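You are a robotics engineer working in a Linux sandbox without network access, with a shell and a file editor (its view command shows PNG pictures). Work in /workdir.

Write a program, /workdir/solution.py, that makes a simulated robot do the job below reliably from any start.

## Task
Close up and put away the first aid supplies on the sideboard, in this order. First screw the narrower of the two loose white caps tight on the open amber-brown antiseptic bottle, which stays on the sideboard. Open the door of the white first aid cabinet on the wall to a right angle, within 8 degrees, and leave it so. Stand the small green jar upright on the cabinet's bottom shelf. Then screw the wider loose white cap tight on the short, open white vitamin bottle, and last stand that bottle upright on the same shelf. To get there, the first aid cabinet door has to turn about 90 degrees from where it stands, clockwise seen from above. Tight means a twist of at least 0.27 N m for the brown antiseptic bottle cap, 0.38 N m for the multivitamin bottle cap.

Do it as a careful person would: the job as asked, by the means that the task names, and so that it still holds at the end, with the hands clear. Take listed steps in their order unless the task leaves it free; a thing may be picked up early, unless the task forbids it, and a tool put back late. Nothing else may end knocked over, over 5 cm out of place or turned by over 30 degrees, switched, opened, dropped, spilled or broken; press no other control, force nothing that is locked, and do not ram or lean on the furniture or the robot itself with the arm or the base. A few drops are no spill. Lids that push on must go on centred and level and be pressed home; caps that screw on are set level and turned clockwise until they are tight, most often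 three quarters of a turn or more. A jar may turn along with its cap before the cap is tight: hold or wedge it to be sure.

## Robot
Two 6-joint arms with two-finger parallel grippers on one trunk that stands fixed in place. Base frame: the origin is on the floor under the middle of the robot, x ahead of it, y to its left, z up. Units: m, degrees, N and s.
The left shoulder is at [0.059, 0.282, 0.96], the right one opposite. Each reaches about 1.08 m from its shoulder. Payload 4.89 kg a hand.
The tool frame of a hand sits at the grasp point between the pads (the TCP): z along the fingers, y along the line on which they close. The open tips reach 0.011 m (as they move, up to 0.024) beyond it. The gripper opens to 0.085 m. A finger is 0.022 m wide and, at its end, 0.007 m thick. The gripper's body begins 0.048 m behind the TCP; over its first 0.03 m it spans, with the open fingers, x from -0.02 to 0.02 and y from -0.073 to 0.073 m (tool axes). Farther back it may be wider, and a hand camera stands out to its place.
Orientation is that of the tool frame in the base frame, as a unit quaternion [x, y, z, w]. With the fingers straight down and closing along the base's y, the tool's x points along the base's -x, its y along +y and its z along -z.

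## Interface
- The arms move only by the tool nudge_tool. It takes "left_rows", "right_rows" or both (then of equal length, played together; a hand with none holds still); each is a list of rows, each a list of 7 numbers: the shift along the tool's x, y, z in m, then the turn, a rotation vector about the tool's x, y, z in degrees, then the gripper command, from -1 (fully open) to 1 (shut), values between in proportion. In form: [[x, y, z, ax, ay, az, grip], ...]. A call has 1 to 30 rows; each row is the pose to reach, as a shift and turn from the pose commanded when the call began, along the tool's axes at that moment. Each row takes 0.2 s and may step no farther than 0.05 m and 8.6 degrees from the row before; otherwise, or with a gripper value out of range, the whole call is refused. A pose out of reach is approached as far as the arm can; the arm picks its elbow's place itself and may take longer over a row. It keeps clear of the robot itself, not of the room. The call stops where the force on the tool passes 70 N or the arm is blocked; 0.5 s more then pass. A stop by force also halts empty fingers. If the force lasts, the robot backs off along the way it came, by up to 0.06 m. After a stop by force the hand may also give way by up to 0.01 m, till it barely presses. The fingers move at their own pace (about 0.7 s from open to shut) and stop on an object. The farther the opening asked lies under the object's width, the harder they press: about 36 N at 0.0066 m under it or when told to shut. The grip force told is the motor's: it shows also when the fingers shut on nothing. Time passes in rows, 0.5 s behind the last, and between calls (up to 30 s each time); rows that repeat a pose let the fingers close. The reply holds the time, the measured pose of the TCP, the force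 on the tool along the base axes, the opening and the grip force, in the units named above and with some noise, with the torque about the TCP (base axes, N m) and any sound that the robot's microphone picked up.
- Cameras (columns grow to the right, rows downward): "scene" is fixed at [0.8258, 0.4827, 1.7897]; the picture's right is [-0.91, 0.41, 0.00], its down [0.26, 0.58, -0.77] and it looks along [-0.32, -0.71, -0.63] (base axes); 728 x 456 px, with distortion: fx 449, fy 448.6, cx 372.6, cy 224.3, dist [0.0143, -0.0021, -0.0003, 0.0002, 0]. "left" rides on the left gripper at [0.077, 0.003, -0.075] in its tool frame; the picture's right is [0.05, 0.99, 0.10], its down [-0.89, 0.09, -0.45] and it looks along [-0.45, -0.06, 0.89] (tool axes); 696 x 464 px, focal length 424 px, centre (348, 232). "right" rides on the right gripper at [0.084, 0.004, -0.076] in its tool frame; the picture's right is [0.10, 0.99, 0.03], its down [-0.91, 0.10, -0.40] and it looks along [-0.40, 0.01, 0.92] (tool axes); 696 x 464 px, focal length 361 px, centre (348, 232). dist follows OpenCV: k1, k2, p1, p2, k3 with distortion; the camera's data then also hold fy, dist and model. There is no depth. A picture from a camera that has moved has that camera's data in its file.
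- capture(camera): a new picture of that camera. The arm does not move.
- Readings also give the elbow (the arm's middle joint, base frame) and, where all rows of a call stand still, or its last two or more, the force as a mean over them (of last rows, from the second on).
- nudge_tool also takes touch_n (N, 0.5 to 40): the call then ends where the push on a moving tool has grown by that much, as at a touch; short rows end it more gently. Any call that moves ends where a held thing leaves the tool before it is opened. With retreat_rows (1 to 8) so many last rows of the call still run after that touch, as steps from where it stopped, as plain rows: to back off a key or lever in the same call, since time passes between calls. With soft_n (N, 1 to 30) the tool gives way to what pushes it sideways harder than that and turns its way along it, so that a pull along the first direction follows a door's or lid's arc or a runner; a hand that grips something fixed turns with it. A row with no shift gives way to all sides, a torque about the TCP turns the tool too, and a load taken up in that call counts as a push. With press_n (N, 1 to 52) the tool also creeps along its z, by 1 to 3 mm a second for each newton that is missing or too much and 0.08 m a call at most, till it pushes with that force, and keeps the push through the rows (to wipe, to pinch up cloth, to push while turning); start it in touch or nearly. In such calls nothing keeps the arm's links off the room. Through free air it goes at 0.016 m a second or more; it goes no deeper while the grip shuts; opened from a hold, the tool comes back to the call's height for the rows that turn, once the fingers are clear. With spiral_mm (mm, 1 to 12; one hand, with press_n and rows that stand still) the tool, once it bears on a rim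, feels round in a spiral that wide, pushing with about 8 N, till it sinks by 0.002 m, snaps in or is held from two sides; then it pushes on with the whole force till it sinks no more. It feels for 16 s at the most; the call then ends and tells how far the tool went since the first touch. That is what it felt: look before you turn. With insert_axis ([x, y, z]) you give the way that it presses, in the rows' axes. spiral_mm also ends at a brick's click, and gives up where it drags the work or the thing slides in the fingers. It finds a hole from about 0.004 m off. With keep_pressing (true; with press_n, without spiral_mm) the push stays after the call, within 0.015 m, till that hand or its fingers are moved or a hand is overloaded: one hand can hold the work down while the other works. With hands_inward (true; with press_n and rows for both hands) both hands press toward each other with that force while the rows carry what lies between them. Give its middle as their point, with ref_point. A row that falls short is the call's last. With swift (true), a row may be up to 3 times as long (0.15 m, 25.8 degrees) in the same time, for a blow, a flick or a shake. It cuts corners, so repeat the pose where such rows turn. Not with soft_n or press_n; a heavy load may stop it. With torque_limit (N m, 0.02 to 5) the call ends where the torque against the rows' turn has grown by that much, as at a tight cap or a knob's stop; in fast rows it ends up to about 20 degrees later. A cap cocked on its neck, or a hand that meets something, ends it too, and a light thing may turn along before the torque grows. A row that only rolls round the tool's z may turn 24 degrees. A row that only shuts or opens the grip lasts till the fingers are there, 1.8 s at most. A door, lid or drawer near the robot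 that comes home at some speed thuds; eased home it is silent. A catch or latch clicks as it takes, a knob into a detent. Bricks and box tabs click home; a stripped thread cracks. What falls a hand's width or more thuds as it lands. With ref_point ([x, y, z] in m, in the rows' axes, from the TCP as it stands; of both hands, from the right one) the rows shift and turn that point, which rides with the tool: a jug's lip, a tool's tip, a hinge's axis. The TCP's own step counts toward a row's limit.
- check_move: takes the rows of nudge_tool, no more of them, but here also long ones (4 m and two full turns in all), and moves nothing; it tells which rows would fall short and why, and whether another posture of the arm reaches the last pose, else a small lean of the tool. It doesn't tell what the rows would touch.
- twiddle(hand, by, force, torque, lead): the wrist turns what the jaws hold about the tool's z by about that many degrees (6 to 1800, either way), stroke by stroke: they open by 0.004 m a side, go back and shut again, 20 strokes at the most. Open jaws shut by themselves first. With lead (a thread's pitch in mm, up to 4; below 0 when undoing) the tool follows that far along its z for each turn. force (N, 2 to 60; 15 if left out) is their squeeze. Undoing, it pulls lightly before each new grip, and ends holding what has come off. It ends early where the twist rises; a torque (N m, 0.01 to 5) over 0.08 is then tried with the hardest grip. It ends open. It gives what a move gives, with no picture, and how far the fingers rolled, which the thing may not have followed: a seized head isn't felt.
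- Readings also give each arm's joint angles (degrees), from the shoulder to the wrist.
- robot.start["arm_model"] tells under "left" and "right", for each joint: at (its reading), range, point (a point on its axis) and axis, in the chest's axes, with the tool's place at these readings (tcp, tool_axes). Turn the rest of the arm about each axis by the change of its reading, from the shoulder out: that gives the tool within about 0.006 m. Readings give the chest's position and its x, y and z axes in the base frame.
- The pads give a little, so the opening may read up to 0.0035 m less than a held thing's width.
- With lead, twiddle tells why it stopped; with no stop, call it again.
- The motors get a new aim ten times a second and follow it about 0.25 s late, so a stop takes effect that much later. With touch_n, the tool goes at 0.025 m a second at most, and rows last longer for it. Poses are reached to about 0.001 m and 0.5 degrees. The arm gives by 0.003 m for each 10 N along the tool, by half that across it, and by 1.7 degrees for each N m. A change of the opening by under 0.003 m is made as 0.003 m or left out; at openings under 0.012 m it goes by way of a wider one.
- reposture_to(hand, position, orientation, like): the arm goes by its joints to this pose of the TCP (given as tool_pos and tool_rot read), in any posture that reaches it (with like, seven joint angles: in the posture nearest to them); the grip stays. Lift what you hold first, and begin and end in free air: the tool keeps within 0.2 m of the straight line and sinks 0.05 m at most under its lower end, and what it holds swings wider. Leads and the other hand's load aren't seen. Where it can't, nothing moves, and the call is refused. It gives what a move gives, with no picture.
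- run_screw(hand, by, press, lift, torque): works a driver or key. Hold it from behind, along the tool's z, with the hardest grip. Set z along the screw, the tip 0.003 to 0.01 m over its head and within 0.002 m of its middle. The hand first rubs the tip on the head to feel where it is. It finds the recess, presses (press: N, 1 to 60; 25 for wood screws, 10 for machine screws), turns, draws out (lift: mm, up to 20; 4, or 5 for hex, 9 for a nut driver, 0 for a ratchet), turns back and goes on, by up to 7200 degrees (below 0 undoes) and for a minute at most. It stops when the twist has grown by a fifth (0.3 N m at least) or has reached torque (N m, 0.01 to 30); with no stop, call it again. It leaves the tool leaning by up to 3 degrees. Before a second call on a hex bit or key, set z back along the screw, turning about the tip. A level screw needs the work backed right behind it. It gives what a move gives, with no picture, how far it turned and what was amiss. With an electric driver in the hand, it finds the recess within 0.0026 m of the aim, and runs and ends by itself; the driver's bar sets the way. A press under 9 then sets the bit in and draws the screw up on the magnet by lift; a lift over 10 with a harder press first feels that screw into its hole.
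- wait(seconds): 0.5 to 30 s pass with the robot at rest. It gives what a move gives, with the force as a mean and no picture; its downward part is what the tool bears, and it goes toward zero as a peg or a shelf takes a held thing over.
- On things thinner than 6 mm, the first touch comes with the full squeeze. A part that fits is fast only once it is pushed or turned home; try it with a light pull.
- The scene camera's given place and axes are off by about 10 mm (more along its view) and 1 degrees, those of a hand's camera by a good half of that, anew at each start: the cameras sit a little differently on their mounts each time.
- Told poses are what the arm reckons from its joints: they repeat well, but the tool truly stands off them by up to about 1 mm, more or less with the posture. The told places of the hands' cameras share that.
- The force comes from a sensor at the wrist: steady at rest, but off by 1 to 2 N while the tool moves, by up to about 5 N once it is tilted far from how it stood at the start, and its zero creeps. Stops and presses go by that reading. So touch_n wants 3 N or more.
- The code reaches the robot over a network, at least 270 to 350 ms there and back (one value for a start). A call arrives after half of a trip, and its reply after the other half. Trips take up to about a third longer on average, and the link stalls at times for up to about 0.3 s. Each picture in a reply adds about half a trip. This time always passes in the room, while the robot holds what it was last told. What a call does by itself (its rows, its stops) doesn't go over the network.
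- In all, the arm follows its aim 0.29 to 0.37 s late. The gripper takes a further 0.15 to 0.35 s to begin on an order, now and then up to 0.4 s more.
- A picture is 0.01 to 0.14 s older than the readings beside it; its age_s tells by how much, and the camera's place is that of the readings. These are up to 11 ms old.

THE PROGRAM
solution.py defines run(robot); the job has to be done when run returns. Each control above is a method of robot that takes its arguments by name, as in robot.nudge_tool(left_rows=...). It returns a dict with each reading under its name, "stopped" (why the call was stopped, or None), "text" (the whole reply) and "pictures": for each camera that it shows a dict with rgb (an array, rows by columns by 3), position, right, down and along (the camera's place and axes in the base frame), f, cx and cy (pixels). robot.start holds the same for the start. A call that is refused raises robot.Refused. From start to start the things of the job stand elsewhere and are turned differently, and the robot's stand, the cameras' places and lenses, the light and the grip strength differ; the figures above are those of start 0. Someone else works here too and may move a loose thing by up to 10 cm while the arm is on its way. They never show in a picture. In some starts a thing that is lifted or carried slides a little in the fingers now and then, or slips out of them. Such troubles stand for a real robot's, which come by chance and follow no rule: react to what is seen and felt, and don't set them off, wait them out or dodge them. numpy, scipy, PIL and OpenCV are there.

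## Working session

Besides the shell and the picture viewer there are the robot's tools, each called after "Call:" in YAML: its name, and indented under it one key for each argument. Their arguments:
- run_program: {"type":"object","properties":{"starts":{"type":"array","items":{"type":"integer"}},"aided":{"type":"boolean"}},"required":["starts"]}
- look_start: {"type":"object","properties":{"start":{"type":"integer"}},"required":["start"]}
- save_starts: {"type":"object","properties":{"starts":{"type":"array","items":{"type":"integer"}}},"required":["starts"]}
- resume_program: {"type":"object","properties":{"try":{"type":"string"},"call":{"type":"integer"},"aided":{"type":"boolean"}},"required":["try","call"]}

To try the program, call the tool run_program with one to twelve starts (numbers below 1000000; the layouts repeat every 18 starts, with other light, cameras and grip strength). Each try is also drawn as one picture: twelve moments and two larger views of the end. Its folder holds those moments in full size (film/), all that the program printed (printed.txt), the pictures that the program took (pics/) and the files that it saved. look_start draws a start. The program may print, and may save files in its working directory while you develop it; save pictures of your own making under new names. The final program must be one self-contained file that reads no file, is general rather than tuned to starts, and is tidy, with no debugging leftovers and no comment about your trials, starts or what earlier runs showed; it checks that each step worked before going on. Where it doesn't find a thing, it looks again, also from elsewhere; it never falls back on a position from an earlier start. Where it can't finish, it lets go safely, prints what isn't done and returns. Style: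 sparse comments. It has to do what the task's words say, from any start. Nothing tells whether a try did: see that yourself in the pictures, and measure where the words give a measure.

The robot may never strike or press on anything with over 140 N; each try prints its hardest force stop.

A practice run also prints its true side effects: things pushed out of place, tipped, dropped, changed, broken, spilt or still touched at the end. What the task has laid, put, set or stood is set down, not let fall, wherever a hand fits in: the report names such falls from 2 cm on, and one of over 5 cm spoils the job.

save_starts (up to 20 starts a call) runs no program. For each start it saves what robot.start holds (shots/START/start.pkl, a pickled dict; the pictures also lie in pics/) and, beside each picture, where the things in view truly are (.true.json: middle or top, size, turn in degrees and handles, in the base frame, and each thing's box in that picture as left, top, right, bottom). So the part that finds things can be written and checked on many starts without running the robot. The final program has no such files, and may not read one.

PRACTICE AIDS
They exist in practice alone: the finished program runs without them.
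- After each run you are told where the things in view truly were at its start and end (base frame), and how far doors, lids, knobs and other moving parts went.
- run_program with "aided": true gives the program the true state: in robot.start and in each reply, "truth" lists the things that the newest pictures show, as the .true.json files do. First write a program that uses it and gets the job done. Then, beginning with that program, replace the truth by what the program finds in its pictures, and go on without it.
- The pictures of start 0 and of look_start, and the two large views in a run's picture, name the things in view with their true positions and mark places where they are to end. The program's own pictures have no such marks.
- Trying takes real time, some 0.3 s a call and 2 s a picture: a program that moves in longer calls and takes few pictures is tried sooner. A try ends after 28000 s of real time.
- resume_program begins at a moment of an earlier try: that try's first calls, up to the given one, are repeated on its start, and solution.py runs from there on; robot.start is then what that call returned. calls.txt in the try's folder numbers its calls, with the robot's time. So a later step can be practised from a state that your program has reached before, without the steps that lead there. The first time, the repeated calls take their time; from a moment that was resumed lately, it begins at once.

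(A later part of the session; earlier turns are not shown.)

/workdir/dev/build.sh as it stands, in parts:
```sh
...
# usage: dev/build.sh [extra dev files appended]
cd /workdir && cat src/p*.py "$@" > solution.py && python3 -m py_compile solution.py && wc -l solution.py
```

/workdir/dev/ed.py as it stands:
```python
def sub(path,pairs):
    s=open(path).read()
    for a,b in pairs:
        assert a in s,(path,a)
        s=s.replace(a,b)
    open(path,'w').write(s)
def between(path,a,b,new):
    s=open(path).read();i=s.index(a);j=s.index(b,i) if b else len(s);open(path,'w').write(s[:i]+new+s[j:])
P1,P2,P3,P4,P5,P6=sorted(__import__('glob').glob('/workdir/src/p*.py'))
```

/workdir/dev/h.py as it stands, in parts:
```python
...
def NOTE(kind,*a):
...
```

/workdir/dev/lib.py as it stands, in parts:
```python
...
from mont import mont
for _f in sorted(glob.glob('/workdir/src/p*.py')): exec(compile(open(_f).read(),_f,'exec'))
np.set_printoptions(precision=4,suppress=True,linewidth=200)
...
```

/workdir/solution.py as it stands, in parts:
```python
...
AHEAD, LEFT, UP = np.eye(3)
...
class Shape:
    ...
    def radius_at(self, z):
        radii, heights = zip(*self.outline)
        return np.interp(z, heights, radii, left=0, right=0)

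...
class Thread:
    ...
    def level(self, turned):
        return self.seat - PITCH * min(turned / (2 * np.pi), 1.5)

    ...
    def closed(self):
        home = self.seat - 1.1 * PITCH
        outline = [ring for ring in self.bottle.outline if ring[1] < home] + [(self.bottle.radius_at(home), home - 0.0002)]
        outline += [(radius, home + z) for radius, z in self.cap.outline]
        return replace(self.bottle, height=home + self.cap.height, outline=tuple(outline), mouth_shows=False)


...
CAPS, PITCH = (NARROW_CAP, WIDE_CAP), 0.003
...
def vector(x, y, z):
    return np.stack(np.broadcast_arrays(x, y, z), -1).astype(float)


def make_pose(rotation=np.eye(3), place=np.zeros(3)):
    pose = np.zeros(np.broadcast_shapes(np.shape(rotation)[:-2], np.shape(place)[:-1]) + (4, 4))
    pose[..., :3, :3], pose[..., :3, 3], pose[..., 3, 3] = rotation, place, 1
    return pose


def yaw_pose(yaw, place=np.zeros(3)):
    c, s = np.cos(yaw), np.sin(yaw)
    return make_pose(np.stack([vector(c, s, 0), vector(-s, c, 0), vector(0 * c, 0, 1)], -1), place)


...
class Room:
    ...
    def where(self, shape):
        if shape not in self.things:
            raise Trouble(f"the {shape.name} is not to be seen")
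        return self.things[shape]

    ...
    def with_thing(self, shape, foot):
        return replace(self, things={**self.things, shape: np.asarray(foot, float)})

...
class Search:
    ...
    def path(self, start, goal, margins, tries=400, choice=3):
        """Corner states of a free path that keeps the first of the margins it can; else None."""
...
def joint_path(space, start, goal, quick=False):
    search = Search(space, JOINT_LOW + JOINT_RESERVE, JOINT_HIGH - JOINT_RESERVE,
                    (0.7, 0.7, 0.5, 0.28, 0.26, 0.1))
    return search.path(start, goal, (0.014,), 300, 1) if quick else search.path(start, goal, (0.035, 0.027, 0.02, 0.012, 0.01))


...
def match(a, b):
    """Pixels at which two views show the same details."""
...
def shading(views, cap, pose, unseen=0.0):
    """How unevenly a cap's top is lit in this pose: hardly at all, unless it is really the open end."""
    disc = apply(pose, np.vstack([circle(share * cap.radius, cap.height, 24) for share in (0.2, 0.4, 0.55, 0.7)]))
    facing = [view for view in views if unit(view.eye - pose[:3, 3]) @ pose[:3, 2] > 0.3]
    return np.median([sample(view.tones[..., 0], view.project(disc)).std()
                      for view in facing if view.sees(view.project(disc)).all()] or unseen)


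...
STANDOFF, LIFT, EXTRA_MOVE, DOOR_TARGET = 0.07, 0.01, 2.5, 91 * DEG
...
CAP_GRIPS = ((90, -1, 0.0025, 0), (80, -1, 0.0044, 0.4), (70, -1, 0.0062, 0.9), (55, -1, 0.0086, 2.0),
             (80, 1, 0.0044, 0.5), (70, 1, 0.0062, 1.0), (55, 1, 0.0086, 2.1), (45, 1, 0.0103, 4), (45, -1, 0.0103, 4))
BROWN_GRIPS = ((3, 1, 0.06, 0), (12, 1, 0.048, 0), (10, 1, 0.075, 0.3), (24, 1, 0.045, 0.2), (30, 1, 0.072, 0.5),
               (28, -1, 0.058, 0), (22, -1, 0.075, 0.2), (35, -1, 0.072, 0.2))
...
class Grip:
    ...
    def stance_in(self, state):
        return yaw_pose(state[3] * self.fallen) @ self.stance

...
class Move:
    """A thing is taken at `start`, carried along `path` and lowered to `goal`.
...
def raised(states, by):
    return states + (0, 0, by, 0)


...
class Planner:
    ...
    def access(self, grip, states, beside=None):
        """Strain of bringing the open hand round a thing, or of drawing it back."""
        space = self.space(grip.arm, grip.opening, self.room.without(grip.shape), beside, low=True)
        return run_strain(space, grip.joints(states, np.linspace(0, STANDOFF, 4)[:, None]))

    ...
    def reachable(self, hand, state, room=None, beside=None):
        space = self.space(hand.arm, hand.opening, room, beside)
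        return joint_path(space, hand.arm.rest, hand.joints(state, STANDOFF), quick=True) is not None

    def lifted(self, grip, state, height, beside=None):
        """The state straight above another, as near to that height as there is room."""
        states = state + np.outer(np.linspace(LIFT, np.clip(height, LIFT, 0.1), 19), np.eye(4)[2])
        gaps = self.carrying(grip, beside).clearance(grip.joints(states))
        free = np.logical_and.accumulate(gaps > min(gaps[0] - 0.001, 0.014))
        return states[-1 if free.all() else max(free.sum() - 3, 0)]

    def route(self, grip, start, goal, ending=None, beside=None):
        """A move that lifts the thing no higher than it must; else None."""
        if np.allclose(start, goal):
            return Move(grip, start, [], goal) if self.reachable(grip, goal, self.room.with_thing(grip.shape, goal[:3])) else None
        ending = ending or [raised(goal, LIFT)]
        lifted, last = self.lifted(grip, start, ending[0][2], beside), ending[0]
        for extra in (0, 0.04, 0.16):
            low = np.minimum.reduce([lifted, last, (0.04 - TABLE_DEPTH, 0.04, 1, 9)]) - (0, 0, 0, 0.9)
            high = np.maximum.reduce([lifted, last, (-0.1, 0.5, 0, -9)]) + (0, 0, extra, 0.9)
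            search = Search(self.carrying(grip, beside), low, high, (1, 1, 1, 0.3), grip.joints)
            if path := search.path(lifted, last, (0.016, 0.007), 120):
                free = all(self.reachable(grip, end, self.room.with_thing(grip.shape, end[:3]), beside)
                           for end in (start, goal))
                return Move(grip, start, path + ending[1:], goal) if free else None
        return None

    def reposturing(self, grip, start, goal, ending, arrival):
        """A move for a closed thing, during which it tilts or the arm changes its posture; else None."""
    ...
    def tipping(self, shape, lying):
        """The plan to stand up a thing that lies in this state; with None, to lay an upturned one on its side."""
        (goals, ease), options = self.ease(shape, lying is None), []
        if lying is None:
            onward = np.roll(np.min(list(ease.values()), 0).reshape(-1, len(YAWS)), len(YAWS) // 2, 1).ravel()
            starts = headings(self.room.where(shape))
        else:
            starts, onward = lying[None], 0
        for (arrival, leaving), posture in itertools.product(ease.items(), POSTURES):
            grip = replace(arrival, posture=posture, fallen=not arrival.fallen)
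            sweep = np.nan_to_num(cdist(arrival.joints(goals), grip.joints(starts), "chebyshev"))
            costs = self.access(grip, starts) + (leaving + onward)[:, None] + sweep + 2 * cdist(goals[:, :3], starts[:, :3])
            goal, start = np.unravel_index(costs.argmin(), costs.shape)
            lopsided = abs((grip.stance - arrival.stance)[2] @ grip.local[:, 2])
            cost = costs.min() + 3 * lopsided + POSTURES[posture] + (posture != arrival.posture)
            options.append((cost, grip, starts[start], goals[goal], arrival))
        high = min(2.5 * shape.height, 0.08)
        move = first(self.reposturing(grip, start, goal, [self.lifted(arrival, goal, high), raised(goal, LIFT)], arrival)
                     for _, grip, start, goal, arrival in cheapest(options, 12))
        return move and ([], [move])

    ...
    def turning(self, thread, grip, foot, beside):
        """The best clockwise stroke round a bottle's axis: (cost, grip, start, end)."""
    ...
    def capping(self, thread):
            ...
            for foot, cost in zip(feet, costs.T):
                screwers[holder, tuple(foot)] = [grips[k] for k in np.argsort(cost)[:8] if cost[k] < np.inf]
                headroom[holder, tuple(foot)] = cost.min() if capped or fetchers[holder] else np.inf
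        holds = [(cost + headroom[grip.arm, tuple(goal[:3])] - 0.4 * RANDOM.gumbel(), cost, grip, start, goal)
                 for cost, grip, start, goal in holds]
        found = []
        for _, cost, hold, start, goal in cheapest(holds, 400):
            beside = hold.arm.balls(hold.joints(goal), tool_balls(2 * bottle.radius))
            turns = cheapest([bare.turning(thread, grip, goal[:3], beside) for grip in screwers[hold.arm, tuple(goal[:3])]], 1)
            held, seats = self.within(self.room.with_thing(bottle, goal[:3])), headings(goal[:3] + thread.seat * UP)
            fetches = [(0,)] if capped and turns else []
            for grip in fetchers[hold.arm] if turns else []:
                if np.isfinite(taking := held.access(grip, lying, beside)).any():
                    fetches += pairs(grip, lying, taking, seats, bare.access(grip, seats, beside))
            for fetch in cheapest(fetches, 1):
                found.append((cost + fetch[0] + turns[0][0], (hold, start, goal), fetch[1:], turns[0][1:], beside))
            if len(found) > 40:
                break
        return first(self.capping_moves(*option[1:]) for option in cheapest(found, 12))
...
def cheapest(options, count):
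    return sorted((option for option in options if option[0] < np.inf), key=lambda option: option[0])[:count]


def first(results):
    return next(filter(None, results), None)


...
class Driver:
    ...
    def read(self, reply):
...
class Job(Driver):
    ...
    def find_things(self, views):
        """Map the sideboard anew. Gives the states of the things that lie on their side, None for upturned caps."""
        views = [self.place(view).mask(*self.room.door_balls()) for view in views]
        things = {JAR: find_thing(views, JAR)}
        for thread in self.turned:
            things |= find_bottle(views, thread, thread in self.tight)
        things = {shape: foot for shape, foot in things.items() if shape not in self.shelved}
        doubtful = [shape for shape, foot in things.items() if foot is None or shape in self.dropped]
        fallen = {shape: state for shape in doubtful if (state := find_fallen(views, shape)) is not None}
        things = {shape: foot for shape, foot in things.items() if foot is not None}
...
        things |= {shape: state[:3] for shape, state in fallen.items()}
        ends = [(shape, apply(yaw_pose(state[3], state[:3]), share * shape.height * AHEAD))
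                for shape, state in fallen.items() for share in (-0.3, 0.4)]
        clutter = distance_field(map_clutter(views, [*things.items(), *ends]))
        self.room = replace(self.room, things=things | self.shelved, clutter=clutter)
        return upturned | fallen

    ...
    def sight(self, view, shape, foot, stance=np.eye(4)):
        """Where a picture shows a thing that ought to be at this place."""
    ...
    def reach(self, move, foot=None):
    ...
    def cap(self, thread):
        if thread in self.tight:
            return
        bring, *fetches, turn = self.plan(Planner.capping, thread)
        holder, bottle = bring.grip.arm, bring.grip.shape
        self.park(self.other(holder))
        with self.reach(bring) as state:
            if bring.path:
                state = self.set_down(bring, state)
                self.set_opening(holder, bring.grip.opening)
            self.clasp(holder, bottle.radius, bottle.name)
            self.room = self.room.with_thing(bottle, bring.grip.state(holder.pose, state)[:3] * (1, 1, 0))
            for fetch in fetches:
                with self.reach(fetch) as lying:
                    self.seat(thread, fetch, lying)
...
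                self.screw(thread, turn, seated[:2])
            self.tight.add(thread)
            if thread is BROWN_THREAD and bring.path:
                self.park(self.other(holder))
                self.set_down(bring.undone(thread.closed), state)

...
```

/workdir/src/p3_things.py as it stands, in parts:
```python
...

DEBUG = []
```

```bash
cd /workdir && grep -v "^held\|^kept\|^fallen \[\]" runs/048_start434/log.txt | sed "s/err \[nan nan nan\] None//" | cut -c1-140 | head -16
```

```text
plan l(1, 1) p22- y20>10 [-0.26 0.31] d0.10 | r(1, 1) p80- y60>60 [-0.26 0.31] d0.12 | r(1, 1) p90- y70>-50 [-0.26 0.31] d0.00
sight #4 antiseptic bottle agr 0.74 wood 0.01 off [ 2.2 1.5 -0.5] 
lower [-0.3 0.2 2.8]
sight #14 narrow cap agr 0.86 wood 0.00 off [-0.6 -5. 0. ] 
sight #19 antiseptic bottle agr 0.45 wood 0.83 off [4.8 2.1 0. ] 
sight #19 narrow cap agr 0.72 wood 0.83 off [ 1.6 1. -1.5] 
touch [2.6 0.2 9.2]
spiral [-0.1 -4.7 0.1]
sight #26 narrow cap agr 0.86 wood 0.03 off [1.4 0.2 0. ] 
pull [-3.2 8.2 1.4] [-0.256 0.3082]
pull [-4.1 5.8 -0.1] [-0.2572 0.31 ]
pull [ 0.7 3.3 -0.1] [-0.257 0.311]
tight 450 0.1202 0.92
lower [ 0.2 -0.3 2.3]
```

```bash
cd /workdir && cat > dev/final.sh <<'EOF'
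#!/bin/bash
cd /workdir && python3 - <<'P'
import glob,re
s=''.join(open(f).read() for f in sorted(glob.glob('src/p*.py')))
s=s.replace('\n\nDEBUG = []\n','')
s=''.join(l for l in s.splitlines(True) if not re.match(r'\s*(NOTE\(|DEBUG\.)',l))
open('solution.py','w').write(s)
P
python3 -m py_compile solution.py && wc -l solution.py
EOF
chmod +x dev/final.sh && dev/final.sh && python3 - <<'EOF'
import ast,re,collections,builtins
s=open('/workdir/solution.py').read();t=ast.parse(s)
W=collections.Counter(re.findall(r'\w+',s))
defs={n.name for n in ast.walk(t) if isinstance(n,(ast.FunctionDef,ast.ClassDef))}|{n.id for n in ast.walk(t) if isinstance(n,ast.Name) and isinstance(n.ctx,ast.Store)}|{(a.asname or a.name) for n in ast.walk(t) if isinstance(n,(ast.Import,ast.ImportFrom)) for a in n.names}
print('once:',[d for d in defs if W[d]<2])
args={n.arg for n in ast.walk(t) if isinstance(n,ast.arg)}
print('undefined:',{n.id for n in ast.walk(t) if isinstance(n,ast.Name)}-defs-args-set(dir(builtins)))
for f in ast.walk(t):
    if isinstance(f,ast.FunctionDef):
        N=[n for n in ast.walk(f) if isinstance(n,ast.Name)];L={n.id for n in N if isinstance(n.ctx,ast.Load)}
        u=({n.id for n in N}|{a.arg for a in f.args.args})-L-{'_','self'}
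        if u: print('unused in',f.name,u)
print('long:',[(i+1,len(l)) for i,l in enumerate(s.splitlines()) if len(l)>120])
print('blank runs:',s.count('\n\n\n\n'),'| NOTE/DEBUG/open/truth:',re.findall(r'NOTE|DEBUG|\bopen\(|truth|pickle',s))
for i,l in enumerate(s.splitlines()):
    if '#' in l and '-----' not in l: print(i+1,l[l.index('#'):])
EOF
```

```text
2091 solution.py
once: []
undefined: {'trouble'}
long: [(83, 123), (516, 127), (1045, 122), (1217, 130), (1291, 124), (1297, 121), (1380, 127), (1779, 124), (1853, 121)]
blank runs: 0 | NOTE/DEBUG/open/truth: []
25 # Cabinet sizes; places are counted from the lower end of the hinge.
36 # the controller keeps this far from the other arm's links
183 # Balls over the links: (share of the upper arm, of the forearm, inward, along the wrist, radius).
193 # a held thing is covered by rings of so many balls
443 # A singularity is crossed only where the goal asks for it, and briskly.
1003 # Ways to take each thing: (pitch of the hand in degrees, camera above or below, height, cost).
1694 # Where each camera looks from, at what, and where the top of its picture points.
1716 # earlier places of the antiseptic bottle, each with the turn that restores it
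1740 # Looking
1823 # A level view tells distance poorly, so small shifts along it are not believed.
1827 # Handling
1936 # Capping
2010 # The sideways pull at the end of a stroke points towards the true axis.
2037 # The cabinet
```

```bash
cd /workdir/dev && python3 - <<'EOF'
from ed import *
sub(P1,[("""        outline = [ring for ring in self.bottle.outline if ring[1] < home] + [(self.bottle.radius_at(home), home - 0.0002)]
""","""        outline = [ring for ring in self.bottle.outline if ring[1] < home]
        outline += [(self.bottle.radius_at(home), home - 0.0002)]
"""),
("""    return search.path(start, goal, (0.014,), 300, 1) if quick else search.path(start, goal, (0.035, 0.027, 0.02, 0.012, 0.01))
""","""    if quick:
        return search.path(start, goal, (0.014,), 300, 1)
    return search.path(start, goal, (0.035, 0.027, 0.02, 0.012, 0.01))
""")])
sub(P4,[("(55, 1, 0.0086, 2.1), (45, 1, 0.0103, 4)","(55, 1, 0.0086, 2.1),\n             (45, 1, 0.0103, 4)"),
("""            return Move(grip, start, [], goal) if self.reachable(grip, goal, self.room.with_thing(grip.shape, goal[:3])) else None
""","""            free = self.reachable(grip, goal, self.room.with_thing(grip.shape, goal[:3]))
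            return Move(grip, start, [], goal) if free else None
"""),
("""            costs = self.access(grip, starts) + (leaving + onward)[:, None] + sweep + 2 * cdist(goals[:, :3], starts[:, :3])
""","""            costs = (self.access(grip, starts) + (leaving + onward)[:, None] + sweep
                     + 2 * cdist(goals[:, :3], starts[:, :3]))
"""),
("""        high = min(2.5 * shape.height, 0.08)
        move = first(self.reposturing(grip, start, goal, [self.lifted(arrival, goal, high), raised(goal, LIFT)], arrival)
""","""        top = min(2.5 * shape.height, 0.08)
        move = first(self.reposturing(grip, start, goal, [self.lifted(arrival, goal, top), raised(goal, LIFT)], arrival)
"""),
("""            turns = cheapest([bare.turning(thread, grip, goal[:3], beside) for grip in screwers[hold.arm, tuple(goal[:3])]], 1)
""","""            turns = cheapest([bare.turning(thread, grip, goal[:3], beside)
                              for grip in screwers[hold.arm, tuple(goal[:3])]], 1)
""")])
sub(P6,[("""        upturned = {cap: None for cap in CAPS if cap in things and shading(views, cap, make_pose(place=things[cap])) > 0.05}
""","""        upturned = {cap: None for cap in CAPS
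                    if cap in things and shading(views, cap, make_pose(place=things[cap])) > 0.05}
"""),
("""            with self.reach(turn, self.room.where(thread.closed) + thread.level(self.turned[thread]) * UP) as seated:
""","""            neck = self.room.where(thread.closed) + thread.level(self.turned[thread]) * UP
            with self.reach(turn, neck) as seated:
""")])
sub('final.sh',[("open('solution.py','w')","s=s.replace('self.robot.Refused) as trouble:','self.robot.Refused):')\nopen('solution.py','w')")])
EOF
./final.sh; awk 'length>120{print FNR": "$0}' ../solution.py; sed -n '/^def run/,$p' ../solution.py
```

```text
2100 solution.py
1049:         return yaw_pose(states[..., 3], states[..., :3]) @ self.stance @ self.local @ make_pose(place=-vector(0, 0, back))
1861:         foot = self.sight(view, shape, self.room.where(shape) if foot is None else foot, move.grip.stance_in(move.start))
def run_strain(space, joints, door=None):
    """Strain of short runs of poses, which lie along the first axis."""
    gaps = np.where(np.abs(np.diff(joints, axis=0)).max((0, -1)) < 0.6, 1.0, -1.0)
    for row in joints:
        gaps = np.minimum(gaps, space.clearance(np.where(gaps[..., None] > 0.003, row, np.nan), door))
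    return strain(gaps, joints).max(0)


def pairs(grip, starts, taking, goals, leaving, turn=None):
    """For each goal the cheapest start, with that turn between them if one is given: (cost, grip, start, goal)."""
    best, usable = np.argsort(taking)[:min(np.isfinite(taking).sum(), 300)], np.isfinite(leaving)
    if not len(best):
        return []
    starts, goals = starts[best], goals[usable]
    sweep = cdist(grip.joints(goals), grip.joints(starts), "chebyshev")
    total = (grip.cost + leaving[usable, None] + taking[best] + np.where(sweep < 2.4, 0.4 * sweep, np.inf)
             + 2 * cdist(goals[:, :3], starts[:, :3]))
    if turn is not None:
        total[np.abs(wrapped(goals[:, 3:] - starts[:, 3] - turn)) > 6 * DEG] = np.inf
    starts = starts[total.argmin(1)]
    goals = np.column_stack([goals[:, :3], starts[:, 3] + wrapped(goals[:, 3] - starts[:, 3])])
    return [(cost, grip, start, goal) for cost, start, goal in zip(total.min(1), starts, goals) if cost < np.inf]


class Planner:
    """Works out how to do each step in a given room, with idle arms at rest.

    A plan is a list of shifts on the sideboard that prepare the step, and a list of the step's own moves.
    """

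    def __init__(self, arms, room):
        self.arms, self.room = arms, room
        self.ease, self.shifts = lru_cache(self.ease), lru_cache(self.shifts)

    def within(self, room):
        return Planner(self.arms, room)

    def after(self, *moves):
        things = {**self.room.things, **{move.grip.shape: move.goal[:3] for move in moves}}
        return self.within(replace(self.room, things=things))

    def space(self, arm, width, room=None, beside=None, **options):
        other = self.arms[arm is self.arms[0]]
        return Space(arm, room or self.room, width, beside or other.balls(other.rest, tool_balls(NARROW)), **options)

    def access(self, grip, states, beside=None):
        """Strain of bringing the open hand round a thing, or of drawing it back."""
        space = self.space(grip.arm, grip.opening, self.room.without(grip.shape), beside, low=True)
        return run_strain(space, grip.joints(states, np.linspace(0, STANDOFF, 4)[:, None]))

    def carrying(self, grip, beside=None):
        return self.space(grip.arm, 2 * grip.shape.radius, self.room.without(grip.shape), beside,
                          load=grip.load, low=True, lean=(180 if grip.fallen or grip.shape in CAPS else 70) * DEG)

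    def reachable(self, hand, state, room=None, beside=None):
        space = self.space(hand.arm, hand.opening, room, beside)
        return joint_path(space, hand.arm.rest, hand.joints(state, STANDOFF), quick=True) is not None

    def lifted(self, grip, state, height, beside=None):
        """The state straight above another, as near to that height as there is room."""
        states = state + np.outer(np.linspace(LIFT, np.clip(height, LIFT, 0.1), 19), np.eye(4)[2])
        gaps = self.carrying(grip, beside).clearance(grip.joints(states))
        free = np.logical_and.accumulate(gaps > min(gaps[0] - 0.001, 0.014))
        return states[-1 if free.all() else max(free.sum() - 3, 0)]

    def route(self, grip, start, goal, ending=None, beside=None):
        """A move that lifts the thing no higher than it must; else None."""
        if np.allclose(start, goal):
            free = self.reachable(grip, goal, self.room.with_thing(grip.shape, goal[:3]))
            return Move(grip, start, [], goal) if free else None
        ending = ending or [raised(goal, LIFT)]
        lifted, last = self.lifted(grip, start, ending[0][2], beside), ending[0]
        for extra in (0, 0.04, 0.16):
            low = np.minimum.reduce([lifted, last, (0.04 - TABLE_DEPTH, 0.04, 1, 9)]) - (0, 0, 0, 0.9)
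            high = np.maximum.reduce([lifted, last, (-0.1, 0.5, 0, -9)]) + (0, 0, extra, 0.9)
            search = Search(self.carrying(grip, beside), low, high, (1, 1, 1, 0.3), grip.joints)
            if path := search.path(lifted, last, (0.016, 0.007), 120):
                free = all(self.reachable(grip, end, self.room.with_thing(grip.shape, end[:3]), beside)
                           for end in (start, goal))
                return Move(grip, start, path + ending[1:], goal) if free else None
        return None

    def reposturing(self, grip, start, goal, ending, arrival):
        """A move for a closed thing, during which it tilts or the arm changes its posture; else None."""
        lifted, space = self.lifted(grip, start, ending[0][2]), self.carrying(grip)
        change = first(joint_path(replace(space, low=False, lean=share * space.lean),
                                  grip.joints(lifted), arrival.joints(ending[0])) for share in (0.6, 1))
        if change and self.reachable(grip, start, self.room.with_thing(grip.shape, start[:3])):
            return Move(grip, start, [lifted] + ending, goal, arrival, change)
        return None

    def ease(self, shape, fallen=False):
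        """States of a thing where it stands and at all free spots, and their strain for each grip."""
        feet = grid(np.arange(0.012 + shape.radius - TABLE_DEPTH, -0.15, 0.025), np.arange(0.04, 0.58, 0.03), [0])
        gaps = self.room.without(shape).loose_distance(feet[:, None] + vector(0, 0, [0.005, 0.05, 0.1]))
        states = headings(np.vstack([self.room.where(shape), feet[gaps.min(1) > shape.radius + 0.015]]))
        brink = 1.2 * ramp(np.minimum(states[:, 0] + TABLE_DEPTH, states[:, 1]) - shape.radius, 0.06, 0.01)
        grips = [replace(grip, fallen=True) if fallen else grip for grip in grips_for(shape, self.arms)]
        return states, {grip: self.access(grip, states) + brink for grip in grips}

    def shifts(self, shape):
        """For each free spot, the ways to bring a thing there."""
        (states, ease), ways = self.ease(shape), {}
        for grip, costs in ease.items():
            for option in pairs(grip, states[:len(YAWS)], costs[:len(YAWS)], states, costs):
                ways.setdefault(tuple(option[3][:3]), []).append(option)
        return ways

    def takings(self, shape, mover):
        """As `ease`, but with what it costs the planner `mover` to shift the thing to each spot first."""
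        states, ease = self.ease(shape)
        extra = [min((option[0] for option in mover.shifts(shape).get(tuple(foot), [])), default=np.inf)
                 for foot in states[len(YAWS)::len(YAWS), :3]]
        extra = np.repeat(np.append(0, np.add(extra, EXTRA_MOVE)), len(YAWS))
        return states, {grip: costs + extra for grip, costs in ease.items()}

    def shift(self, shape, foot, turn=None):
        """A list of the move, if one is needed, that brings a thing to a place; None if none can."""
        if np.array_equal(foot, self.room.things[shape]):
            return []
        starts, goals, options = headings(self.room.things[shape]), headings(foot), []
        for grip in grips_for(shape, self.arms):
            taking, leaving = self.access(grip, starts), self.access(grip, goals)
            options += cheapest(pairs(grip, starts, taking, goals, leaving, turn), 1)
        move = first(self.route(*option[1:]) for option in cheapest(options, 4))
        return move and [move]

    def returning(self, shape, trail):
        """The plan to bring a thing to the first within reach of these places, each with its turn."""
        moves = first(self.shift(shape, earlier[:3], earlier[3]) for earlier in trail)
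        return moves and ([], moves)

    def tipping(self, shape, lying):
        """The plan to stand up a thing that lies in this state; with None, to lay an upturned one on its side."""
        (goals, ease), options = self.ease(shape, lying is None), []
        if lying is None:
            onward = np.roll(np.min(list(ease.values()), 0).reshape(-1, len(YAWS)), len(YAWS) // 2, 1).ravel()
            starts = headings(self.room.where(shape))
        else:
            starts, onward = lying[None], 0
        for (arrival, leaving), posture in itertools.product(ease.items(), POSTURES):
            grip = replace(arrival, posture=posture, fallen=not arrival.fallen)
            sweep = np.nan_to_num(cdist(arrival.joints(goals), grip.joints(starts), "chebyshev"))
            costs = (self.access(grip, starts) + (leaving + onward)[:, None] + sweep
                     + 2 * cdist(goals[:, :3], starts[:, :3]))
            goal, start = np.unravel_index(costs.argmin(), costs.shape)
            lopsided = abs((grip.stance - arrival.stance)[2] @ grip.local[:, 2])
            cost = costs.min() + 3 * lopsided + POSTURES[posture] + (posture != arrival.posture)
            options.append((cost, grip, starts[start], goals[goal], arrival))
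        top = min(2.5 * shape.height, 0.08)
        move = first(self.reposturing(grip, start, goal, [self.lifted(arrival, goal, top), raised(goal, LIFT)], arrival)
                     for _, grip, start, goal, arrival in cheapest(options, 12))
        return move and ([], [move])

    def shelf_ease(self, shape):
        """States of a thing on the bottom shelf, and for each grip the strain of putting it there."""
        places = grid(shape.radius + np.array([0.031, 0.04]), np.arange(-0.32, -0.05, 0.0075), [SHELF_TOP])
        goals, ease = headings(self.room.hinge + places, np.arange(-54, 55, 6) * DEG), {}
        for grip in grips_for(shape, self.arms):
            release = self.access(grip, raised(goals, 0.002))
            joints = np.where(np.isfinite(release)[:, None], grip.joints(way_in(goals)), np.nan)
            ease[grip] = (release + run_strain(self.carrying(grip), joints)) / 2
        return goals, ease

    def entry(self, grip, goal):
        """The way into the cabinet, as high as there is room, in case the thing hangs low in the fingers."""
        lifts = np.linspace(LIFT, 0.024, 5)
        ways = np.stack([way_in(goal, lift) for lift in lifts], 1)
        return list(ways[[0, -1], np.argmin(run_strain(self.carrying(grip), grip.joints(ways)) - 150 * lifts)])

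    def shelving(self, shape, later=None, mover=None):
        """The plan to stand a thing on the bottom shelf, leaving a good place for a later one."""
        mover, options, crowding = mover or self, [], 0
        (starts, takings), (goals, ease) = self.takings(shape, mover), self.shelf_ease(shape)
        if later:
            others, costs = self.shelf_ease(later)
            costs = np.min([grip.cost + strains for grip, strains in costs.items()], 0)
            apart = np.abs(goals[:, 1:2] - others[:, 1])
            crowding = np.minimum((costs + np.interp(apart, (0, 0.075, 0.09), (50, 2, 0))).min(1), 50)
        for (arrival, leaving), variety in itertools.product(ease.items(), (0, 1, 1, 2)):
            leaving, spice = leaving + crowding, variety * (1 + 3 * RANDOM.random(len(starts)))
            options += cheapest(pairs(arrival, starts, takings[arrival] + spice, goals, leaving), 1)
            for grip, taking in takings.items():
                if grip.arm is arrival.arm and np.array_equal(grip.local, arrival.local):
                    options.append((3 * EXTRA_MOVE + grip.cost + (taking + spice).min() + leaving.min(),
                                    grip, starts[(taking + spice).argmin()], goals[leaving.argmin()], arrival))
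        for _, grip, start, goal, *arrival in cheapest(options, 16):
            ending = self.entry(*arrival or [grip], goal)
            move = (self.reposturing if arrival else self.route)(grip, start, goal, ending, *arrival)
            if move and (shifts := mover.shift(shape, start[:3])) is not None:
                return shifts, [move]
        return None

    def staging(self, shape, later):
        """The plan for the shelf with its shifts made now, before the open door is in their way."""
        return self.within(replace(self.room, door=DOOR_TARGET)).shelving(shape, later, self)

    def turning(self, thread, grip, foot, beside):
        """The best clockwise stroke round a bottle's axis: (cost, grip, start, end)."""
        states = headings(foot + thread.seat * UP)
        joints = grip.joints(states + np.outer([-0.003, 0, 0], np.eye(4)[2])[:, None], [[0], [0.03], [STANDOFF]])
        room = self.room.without(thread.cap)
        costs = run_strain(self.space(grip.arm, grip.opening, room, beside), joints)
        steady = np.abs(joints[0] - np.roll(joints[0], -1, 0)).max(-1) < 0.6
        ahead = np.maximum.accumulate([np.roll(np.where(steady, costs, np.inf), k) for k in range(14)])
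        totals = (ahead + 18 / np.arange(0.01, 14)[:, None])[3:]
        steps, best = np.unravel_index(totals.argmin(), totals.shape)
        end = states[best] - (0, 0, 0, (steps + 3) * (YAWS[1] - YAWS[0]))
        return totals.min() + 2 * grip.cost, grip, states[best], end

    def capping(self, thread):
        """The plan to bring a bottle where both hands have room, to fetch its cap if loose, and to turn it."""
        capped = thread.closed in self.room.things
        bottle = thread.closed if capped else thread.bottle
        states, takings = self.takings(bottle, self)
        holds = [option for options in self.shifts(bottle).values() for option in options]
        for grip, costs in takings.items():
            holds += [(cost + grip.cost, grip, state, state) for cost, state in zip(costs, states) if cost < np.inf]
        bare, feet = self.within(self.room.without(bottle)), states[::len(YAWS), :3]
        lying = None if capped else headings(self.room.where(thread.cap))
        over, fetchers, screwers, headroom = headings(feet + thread.seat * UP, YAWS[::4]), {}, {}, {}
        for holder, screwer in (self.arms, self.arms[::-1]):
            grips = grips_of(thread.cap, screwer)
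            fetchers[holder] = [grip for grip in grips if not capped and np.isfinite(bare.access(grip, lying)).any()]
            costs = np.array([3 * grip.cost + bare.access(grip, over).reshape(len(feet), -1).min(1) for grip in grips])
            for foot, cost in zip(feet, costs.T):
                screwers[holder, tuple(foot)] = [grips[k] for k in np.argsort(cost)[:8] if cost[k] < np.inf]
                headroom[holder, tuple(foot)] = cost.min() if capped or fetchers[holder] else np.inf
        holds = [(cost + headroom[grip.arm, tuple(goal[:3])] - 0.4 * RANDOM.gumbel(), cost, grip, start, goal)
                 for cost, grip, start, goal in holds]
        found = []
        for _, cost, hold, start, goal in cheapest(holds, 400):
< truncated lines 236-649 >
...(arm, shifted(arm.aim, vector(0, 0, np.linspace(0, 0.2 - arm.pose[2, 3], 12))))
        for arm in self.arms * 2:
            with suppress(NoWay):
                self.park(arm)

    def recover(self):
        """Look again, and right whatever has fallen over, a quarter turn at a time."""
        for _ in range(ATTEMPTS):
            self.clear_hands()
            self.check_door()
            fallen = self.find_things(self.tour()[0])
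            if not fallen:
                return
            self.dropped.update(fallen)
            with suppress(Trouble):
                self.transfer(*self.plan(Planner.tipping, *fallen.popitem()))
        raise Trouble("something that has fallen over cannot be stood up")

    def look_with_either(self, look, name):
        for arm in self.arms[::-1]:
            self.park(self.other(arm))
            if view := self.look(arm, *look):
                return view
        raise Trouble(f"the {name} cannot be seen")

    def sight(self, view, shape, foot, stance=np.eye(4)):
        """Where a picture shows a thing that ought to be at this place."""
        ray = unit(foot + shape.height / 2 * UP - view.eye)
        pose, agreement = fit_thing([view], shape, shifted(stance, foot), rise=0.0032 * (abs(ray[2]) < 0.3))
        _, rival = fit_thing([view], shape, shifted(stance, foot), span=0.024)
        error = (pose[:3, 3] - stance[:3, 3] - foot) * (1, 1, 0)
        if agreement < max(0.42, rival - 0.08) or is_gone(view, shape, foot + error, stance):
            raise Trouble(f"the {shape.name} is not where it should be")
        # A level view tells distance poorly, so small shifts along it are not believed.
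        along, doubt = unit(ray * (1, 1, 0)), 0.004 * ramp(abs(ray[2]), 0.6, 0.2)
        return foot + error - along * np.clip(error @ along, -doubt, doubt)

    # Handling

    def holds(self, arm, radius):
        return 1.62 * radius < arm.width < 2 * radius + 0.004

    def clasp(self, arm, radius, name):
        self.set_opening(arm, 2 * radius - SQUEEZE)
        if not self.holds(arm, radius):
            raise Trouble(f"the {arm.name} hand has missed the {name}")

    @contextmanager
    def hand_at(self, hand, state):
        """Move in from the standoff; let go and draw back afterwards, whatever happens."""
        arm = hand.arm
        try:
            self.line(arm, hand.pose(state, STANDOFF - 0.02), hand.pose(state))
            yield state
        finally:
            self.set_opening(arm, hand.opening)
            away = np.linalg.inv(hand.pose(state)) @ hand.pose(state, np.linspace(0, STANDOFF, 8))
            self.back_off(arm, arm.aim @ away)

    def reach(self, move, foot=None):
        arm, shape = move.grip.arm, move.grip.shape
        self.travel(arm, move.grip.joints(move.start, STANDOFF), move.grip.opening)
        view = self.capture(arm, close_up=True)
        foot = self.sight(view, shape, self.room.where(shape) if foot is None else foot, move.grip.stance_in(move.start))
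        for other, place in self.room.things.items():
            if other is not shape and is_gone(view, other, place):
                raise Trouble(f"the {other.name} has been moved")
        return self.hand_at(move.grip, np.append(foot, move.start[3]))

    @contextmanager
    def carrying(self, grip, legs):
        """Grip a thing and carry it, checking the grip as it rises. After trouble it is brought back."""
        arm, shape = grip.arm, grip.shape
        space = Planner(self.arms, self.room).carrying(grip)
        parts = [paced(arm, *leg, pace=0.6) for leg in legs]
        self.clasp(arm, grip.radius, shape.name)
        width = arm.width
        try:
            for rows, (_, to_joints) in zip(parts, legs):
                if len(rows):
                    self.follow(arm, rows, space if to_joints is np.asarray else None)
                if abs(arm.width - width) > 0.003:
                    raise Trouble(f"the {shape.name} has slipped")
            yield
            if not self.holds(arm, grip.radius):
                raise Trouble(f"the {shape.name} has slipped out")
        except (Trouble, self.robot.Refused):
            self.dropped.add(shape)
            self.read(self.robot.wait(seconds=0.5))
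            if self.holds(arm, grip.radius):
                self.bring_back(space, np.vstack(parts), 0.04 if abs(arm.width - width) > 0.003 else 0.02)
            raise

    def bring_back(self, space, rows, lift):
        """Retrace a carry, keeping that far over its start, and lower the thing till it stands."""
        arm = space.arm
        start = arm.forward(rows[0])
        rows = rows[np.linalg.norm(rows - arm.joints, axis=1).argmin()::-1]
        poses = arm.forward(rows)
        lacking = start[2, 3] + lift - poses[:, 2, 3]
        higher = arm.inverse(shifted(poses, vector(0, 0, lacking)), posture_of(rows[-1]))
        rows = np.where((lacking[:, None] > 0) & np.isfinite(higher[lacking > 0]).all(), higher, rows)
        with suppress(Trouble, self.robot.Refused):
            if self.line(arm, arm.forward(rows[0]), touch_n=10):
                return
            self.follow(arm, rows, space)
        if arm.width > arm.opening + 0.002:
            self.creep(arm, shifted(arm.aim, (start[2, 3] - 0.007 - arm.aim[2, 3]) * UP), touch_n=4)

    def set_down(self, move, state):
        grip, arm, shape, legs = move.arrival or move.grip, move.grip.arm, move.grip.shape, move.legs(state)
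        into_cabinet, tracked = move.goal[2] > 0, shape.name == BROWN.name
        if into_cabinet:
            legs[-1][0].pop()
        try:
            with self.carrying(grip, legs):
                if into_cabinet and self.creep(arm, grip.pose(move.path[-1]), touch_n=5):
                    raise Trouble(f"the {shape.name} has met the cabinet")
                if not self.creep(arm, grip.pose(raised(move.goal, -0.009)), touch_n=4):
                    raise Trouble(f"the {shape.name} finds no footing")
        finally:
            now = grip.state(arm.pose, move.goal)
            if tracked:
                self.trail = [earlier + (0, 0, 0, state[3] - now[3]) for earlier in self.trail + [state * (1, 1, 0, 0)]]
        self.room = self.room.with_thing(shape, (*now[:2], move.goal[2]))
        if into_cabinet:
            self.shelved[shape] = self.room.where(shape)
        return now

    def transfer(self, move):
        arm, shape = move.grip.arm, move.grip.shape
        self.park(self.other(arm))
        with self.reach(move) as state:
            stance = (move.arrival or move.grip).stance_in(self.set_down(move, state))
        foot = self.sight(self.capture(arm, close_up=True), shape, self.room.where(shape), stance)
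        self.room = self.room.with_thing(shape, foot)

    def plan(self, step, *details):
        """The moves of a step, after making the shifts that prepare it."""
        plan = first(step(Planner(self.arms, self.room), *details) for _ in range(3))
        if plan is None:
            raise Trouble("no free way was found")
        for move in plan[0]:
            self.transfer(move)
        return plan[1]

    # Capping

    def cap(self, thread):
        if thread in self.tight:
            return
        bring, *fetches, turn = self.plan(Planner.capping, thread)
        holder, bottle = bring.grip.arm, bring.grip.shape
        self.park(self.other(holder))
        with self.reach(bring) as state:
            if bring.path:
                state = self.set_down(bring, state)
                self.set_opening(holder, bring.grip.opening)
            self.clasp(holder, bottle.radius, bottle.name)
            self.room = self.room.with_thing(bottle, bring.grip.state(holder.pose, state)[:3] * (1, 1, 0))
            for fetch in fetches:
                with self.reach(fetch) as lying:
                    self.seat(thread, fetch, lying)
            neck = self.room.where(thread.closed) + thread.level(self.turned[thread]) * UP
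            with self.reach(turn, neck) as seated:
                self.screw(thread, turn, seated[:2])
            self.tight.add(thread)
            if thread is BROWN_THREAD and bring.path:
                self.park(self.other(holder))
                self.set_down(bring.undone(thread.closed), state)

    def seat(self, thread, move, state):
        """Carry a cap over its bottle, see how both stand, and feel it down onto the neck."""
        grip, arm = move.grip, move.grip.arm
        with self.carrying(grip, move.legs(state)):
            view = self.capture(arm, close_up=True)
            foot = self.room.where(thread.bottle)
            bottle, agreement = fit_thing([view], thread.bottle, make_pose(place=foot))
            held = arm.pose @ np.linalg.inv(grip.local)
            cap, certainty = fit_thing([view], thread.cap, held, (0.0024, 0.001, 0.0016))

            def over_neck(trust):
                """The bottle is where the other hand has it or, with full trust, where the picture shows it."""
                x, y, _ = foot + trust * (bottle[:3, 3] - foot) + certainty * (held - cap)[:3, 3]
                return grip.pose(np.array([x, y, thread.bottle.height + 0.008, move.goal[3]]))

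            def proud():
                return grip.state(arm.pose, move.goal)[2] - thread.seat

            self.line(arm, over_neck(ramp(agreement, 0.25, 0.55)))
            for press, next_trust in ((4, 0), (4, 1), (4, 0.5), (8, 0.5)):
                touched = self.creep(arm, shifted(arm.aim, -(proud() + 0.008) * UP), touch_n=4)
                if proud() > ON_RIM:
                    self.play(arm, [arm.aim] * 3, press_n=press, spiral_mm=7, insert_axis=(-arm.aim[2, :3]).tolist())
                if proud() < ON_RIM or self.line(arm, shifted(arm.aim, 0.004 * UP), over_neck(next_trust), touch_n=8):
                    break
            if proud() > ON_RIM or not touched:
                raise Trouble(f"the {thread.cap.name} does not go onto the neck")
            foot = grip.state(arm.pose, move.goal)[:3] * (1, 1, 0)
        self.room = self.room.without(thread.bottle, thread.cap).with_thing(thread.closed, foot)
        self.turned[thread] = 0

    def screw(self, thread, move, axis):
        """Turn a cap stroke by stroke till it is tight. One that binds early is backed off first."""
        grip, arm = move.grip, move.grip.arm
        helix, sweep = np.array([0, 0, -PITCH / (2 * np.pi), -1]), move.start[3] - move.goal[3]
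        for _ in range(int(8 * np.pi / sweep)):
            start = np.array([*axis, thread.level(self.turned[thread]), move.start[3]])
            stroke = start + np.outer(np.arange(0, sweep + DEG, 5 * DEG), helix)
            self.regrip(grip, stroke, 0)
            idle = arm.torque[2]
            binds = self.play(arm, grip.pose(stroke[1:]), torque_limit=0.2) or arm.torque[2] - idle > 0.2
            now = grip.state(arm.pose, stroke.mean(0))
            self.turned[thread] += start[3] - now[3]
            if binds and self.turned[thread] < 120 * DEG:
                self.follow(arm, paced(arm, [now, start], grip.joints))
                self.regrip(grip, stroke, -1)
                self.play(arm, grip.pose(stroke[::-1]), torque_limit=1)
                self.turned[thread] = 0
            elif binds and self.tighten(arm, now[:3], idle + 2 * thread.twist):
                return
            # The sideways pull at the end of a stroke points towards the true axis.
            pull = arm.force
            self.set_opening(arm, grip.opening)
            axis = axis + np.clip(0.0003 * (pull - arm.force)[:2], -0.003, 0.003)
        raise Trouble(f"the {thread.cap.name} does not get tight")

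    def regrip(self, grip, stroke, end):
        self.set_opening(grip.arm, grip.opening)
        self.follow(grip.arm, paced(grip.arm, [grip.state(grip.arm.pose, stroke.mean(0)), stroke[end]], grip.joints))
        self.clasp(grip.arm, grip.shape.radius, grip.shape.name)

    def tighten(self, arm, centre, torque):
        for _ in range(10):
            if arm.torque[2] <= torque:
                self.play(arm, [yaw_pose(-2 * DEG, centre) @ shifted(arm.aim, -centre)])
        return arm.torque[2] > torque

    def put_back(self):
        """Return the antiseptic bottle to its place and heading, by way of earlier places if need be."""
        bottle = BROWN_THREAD.closed
        for _ in range(3):
            if not self.trail or (np.linalg.norm(self.room.where(bottle) - self.trail[0][:3]) < 0.03
                                  and abs(wrapped(self.trail[0][3])) < 15 * DEG):
                return
            self.transfer(*self.plan(Planner.returning, bottle, self.trail))
        raise Trouble(f"the {bottle.name} is not back in its place")

    # The cabinet

    def check_door(self):
        if self.room.door:
            view = self.look_with_either(OPEN_DOOR_LOOK if self.room.door > 45 * DEG else DOOR_LOOKS["right"], "door")
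            self.room = replace(self.room, door=find_door_angle(view, self.room.hinge, self.room.door))

    def open_door(self):
        for _ in range(5):
            self.check_door()
            if abs(self.room.door - DOOR_TARGET) < 4 * DEG:
                return
            swing = Planner(self.arms, self.room).opening(DOOR_TARGET)
            if swing is None:
                raise Trouble("no hand can swing the door")
            self.swing_door(*swing)
        raise Trouble("the door does not stay at a right angle")

    def swing_door(self, swing, states):
        arm, shares = swing.arm, eased(3 * len(states) + 4) * (len(states) - 1)
        rows = np.column_stack([np.interp(shares, range(len(states)), column) for column in states.T])
        poses = swing.pose(rows)
        self.park(self.other(arm))
        self.travel(arm, swing.joints(states[0], STANDOFF), swing.opening)
        with self.hand_at(swing, states[0]):
            if not swing.pushes:
                self.clasp(arm, KNOB_RADIUS, "knob")
            try:
                self.play(arm, poses)
            finally:
                reached = np.linalg.norm(poses[:, :3, 3] - arm.pose[:3, 3], axis=1).argmin()
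                self.room = replace(self.room, door=rows[reached, 0])

    def check_shelf(self):
        view = self.look_with_either(SHELF_LOOK, "shelf")
        self.room = replace(self.room, shelf_boxes=shelf_contents(view, self.room.hinge))

    def shelve(self, shape, later=None):
        if shape in self.shelved:
            view = self.look_with_either(SHELF_LOOK, "shelf")
            self.shelved[shape] = self.sight(view, shape, self.shelved.pop(shape))
        else:
            self.transfer(*self.plan(Planner.shelving, shape, later))


def run(robot):
    job = Job(robot)
    steps = job.steps()
    try:
        while steps:
            job.attempt(steps[0][1])
            steps.pop(0)
        print("Both bottles are capped, the cabinet stands open and the supplies are on its bottom shelf.")
    except (Trouble, robot.Refused) as trouble:
        print(f"Stopped: {trouble}. Not done: {', '.join(name for name, _ in steps)}.")
```

```bash
cd /workdir/dev && python3 - <<'EOF'
from ed import *
sub(P4,[("""        return yaw_pose(states[..., 3], states[..., :3]) @ self.stance @ self.local @ make_pose(place=-vector(0, 0, back))
""","""        held = yaw_pose(states[..., 3], states[..., :3]) @ self.stance
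        return held @ self.local @ make_pose(place=-vector(0, 0, back))
""")])
sub(P6,[("""        foot = self.sight(view, shape, self.room.where(shape) if foot is None else foot, move.grip.stance_in(move.start))
""","""        expected = self.room.where(shape) if foot is None else foot
        foot = self.sight(view, shape, expected, move.grip.stance_in(move.start))
""")])
EOF
./final.sh; awk 'length>120' ../solution.py | wc -l; cp ../solution.py /workdir/dev/final_v1.py; md5sum ../solution.py
```

```text
2102 solution.py
0
dbbbe9c606d0a6f645a1d74d31f58aaf  ../solution.py
```

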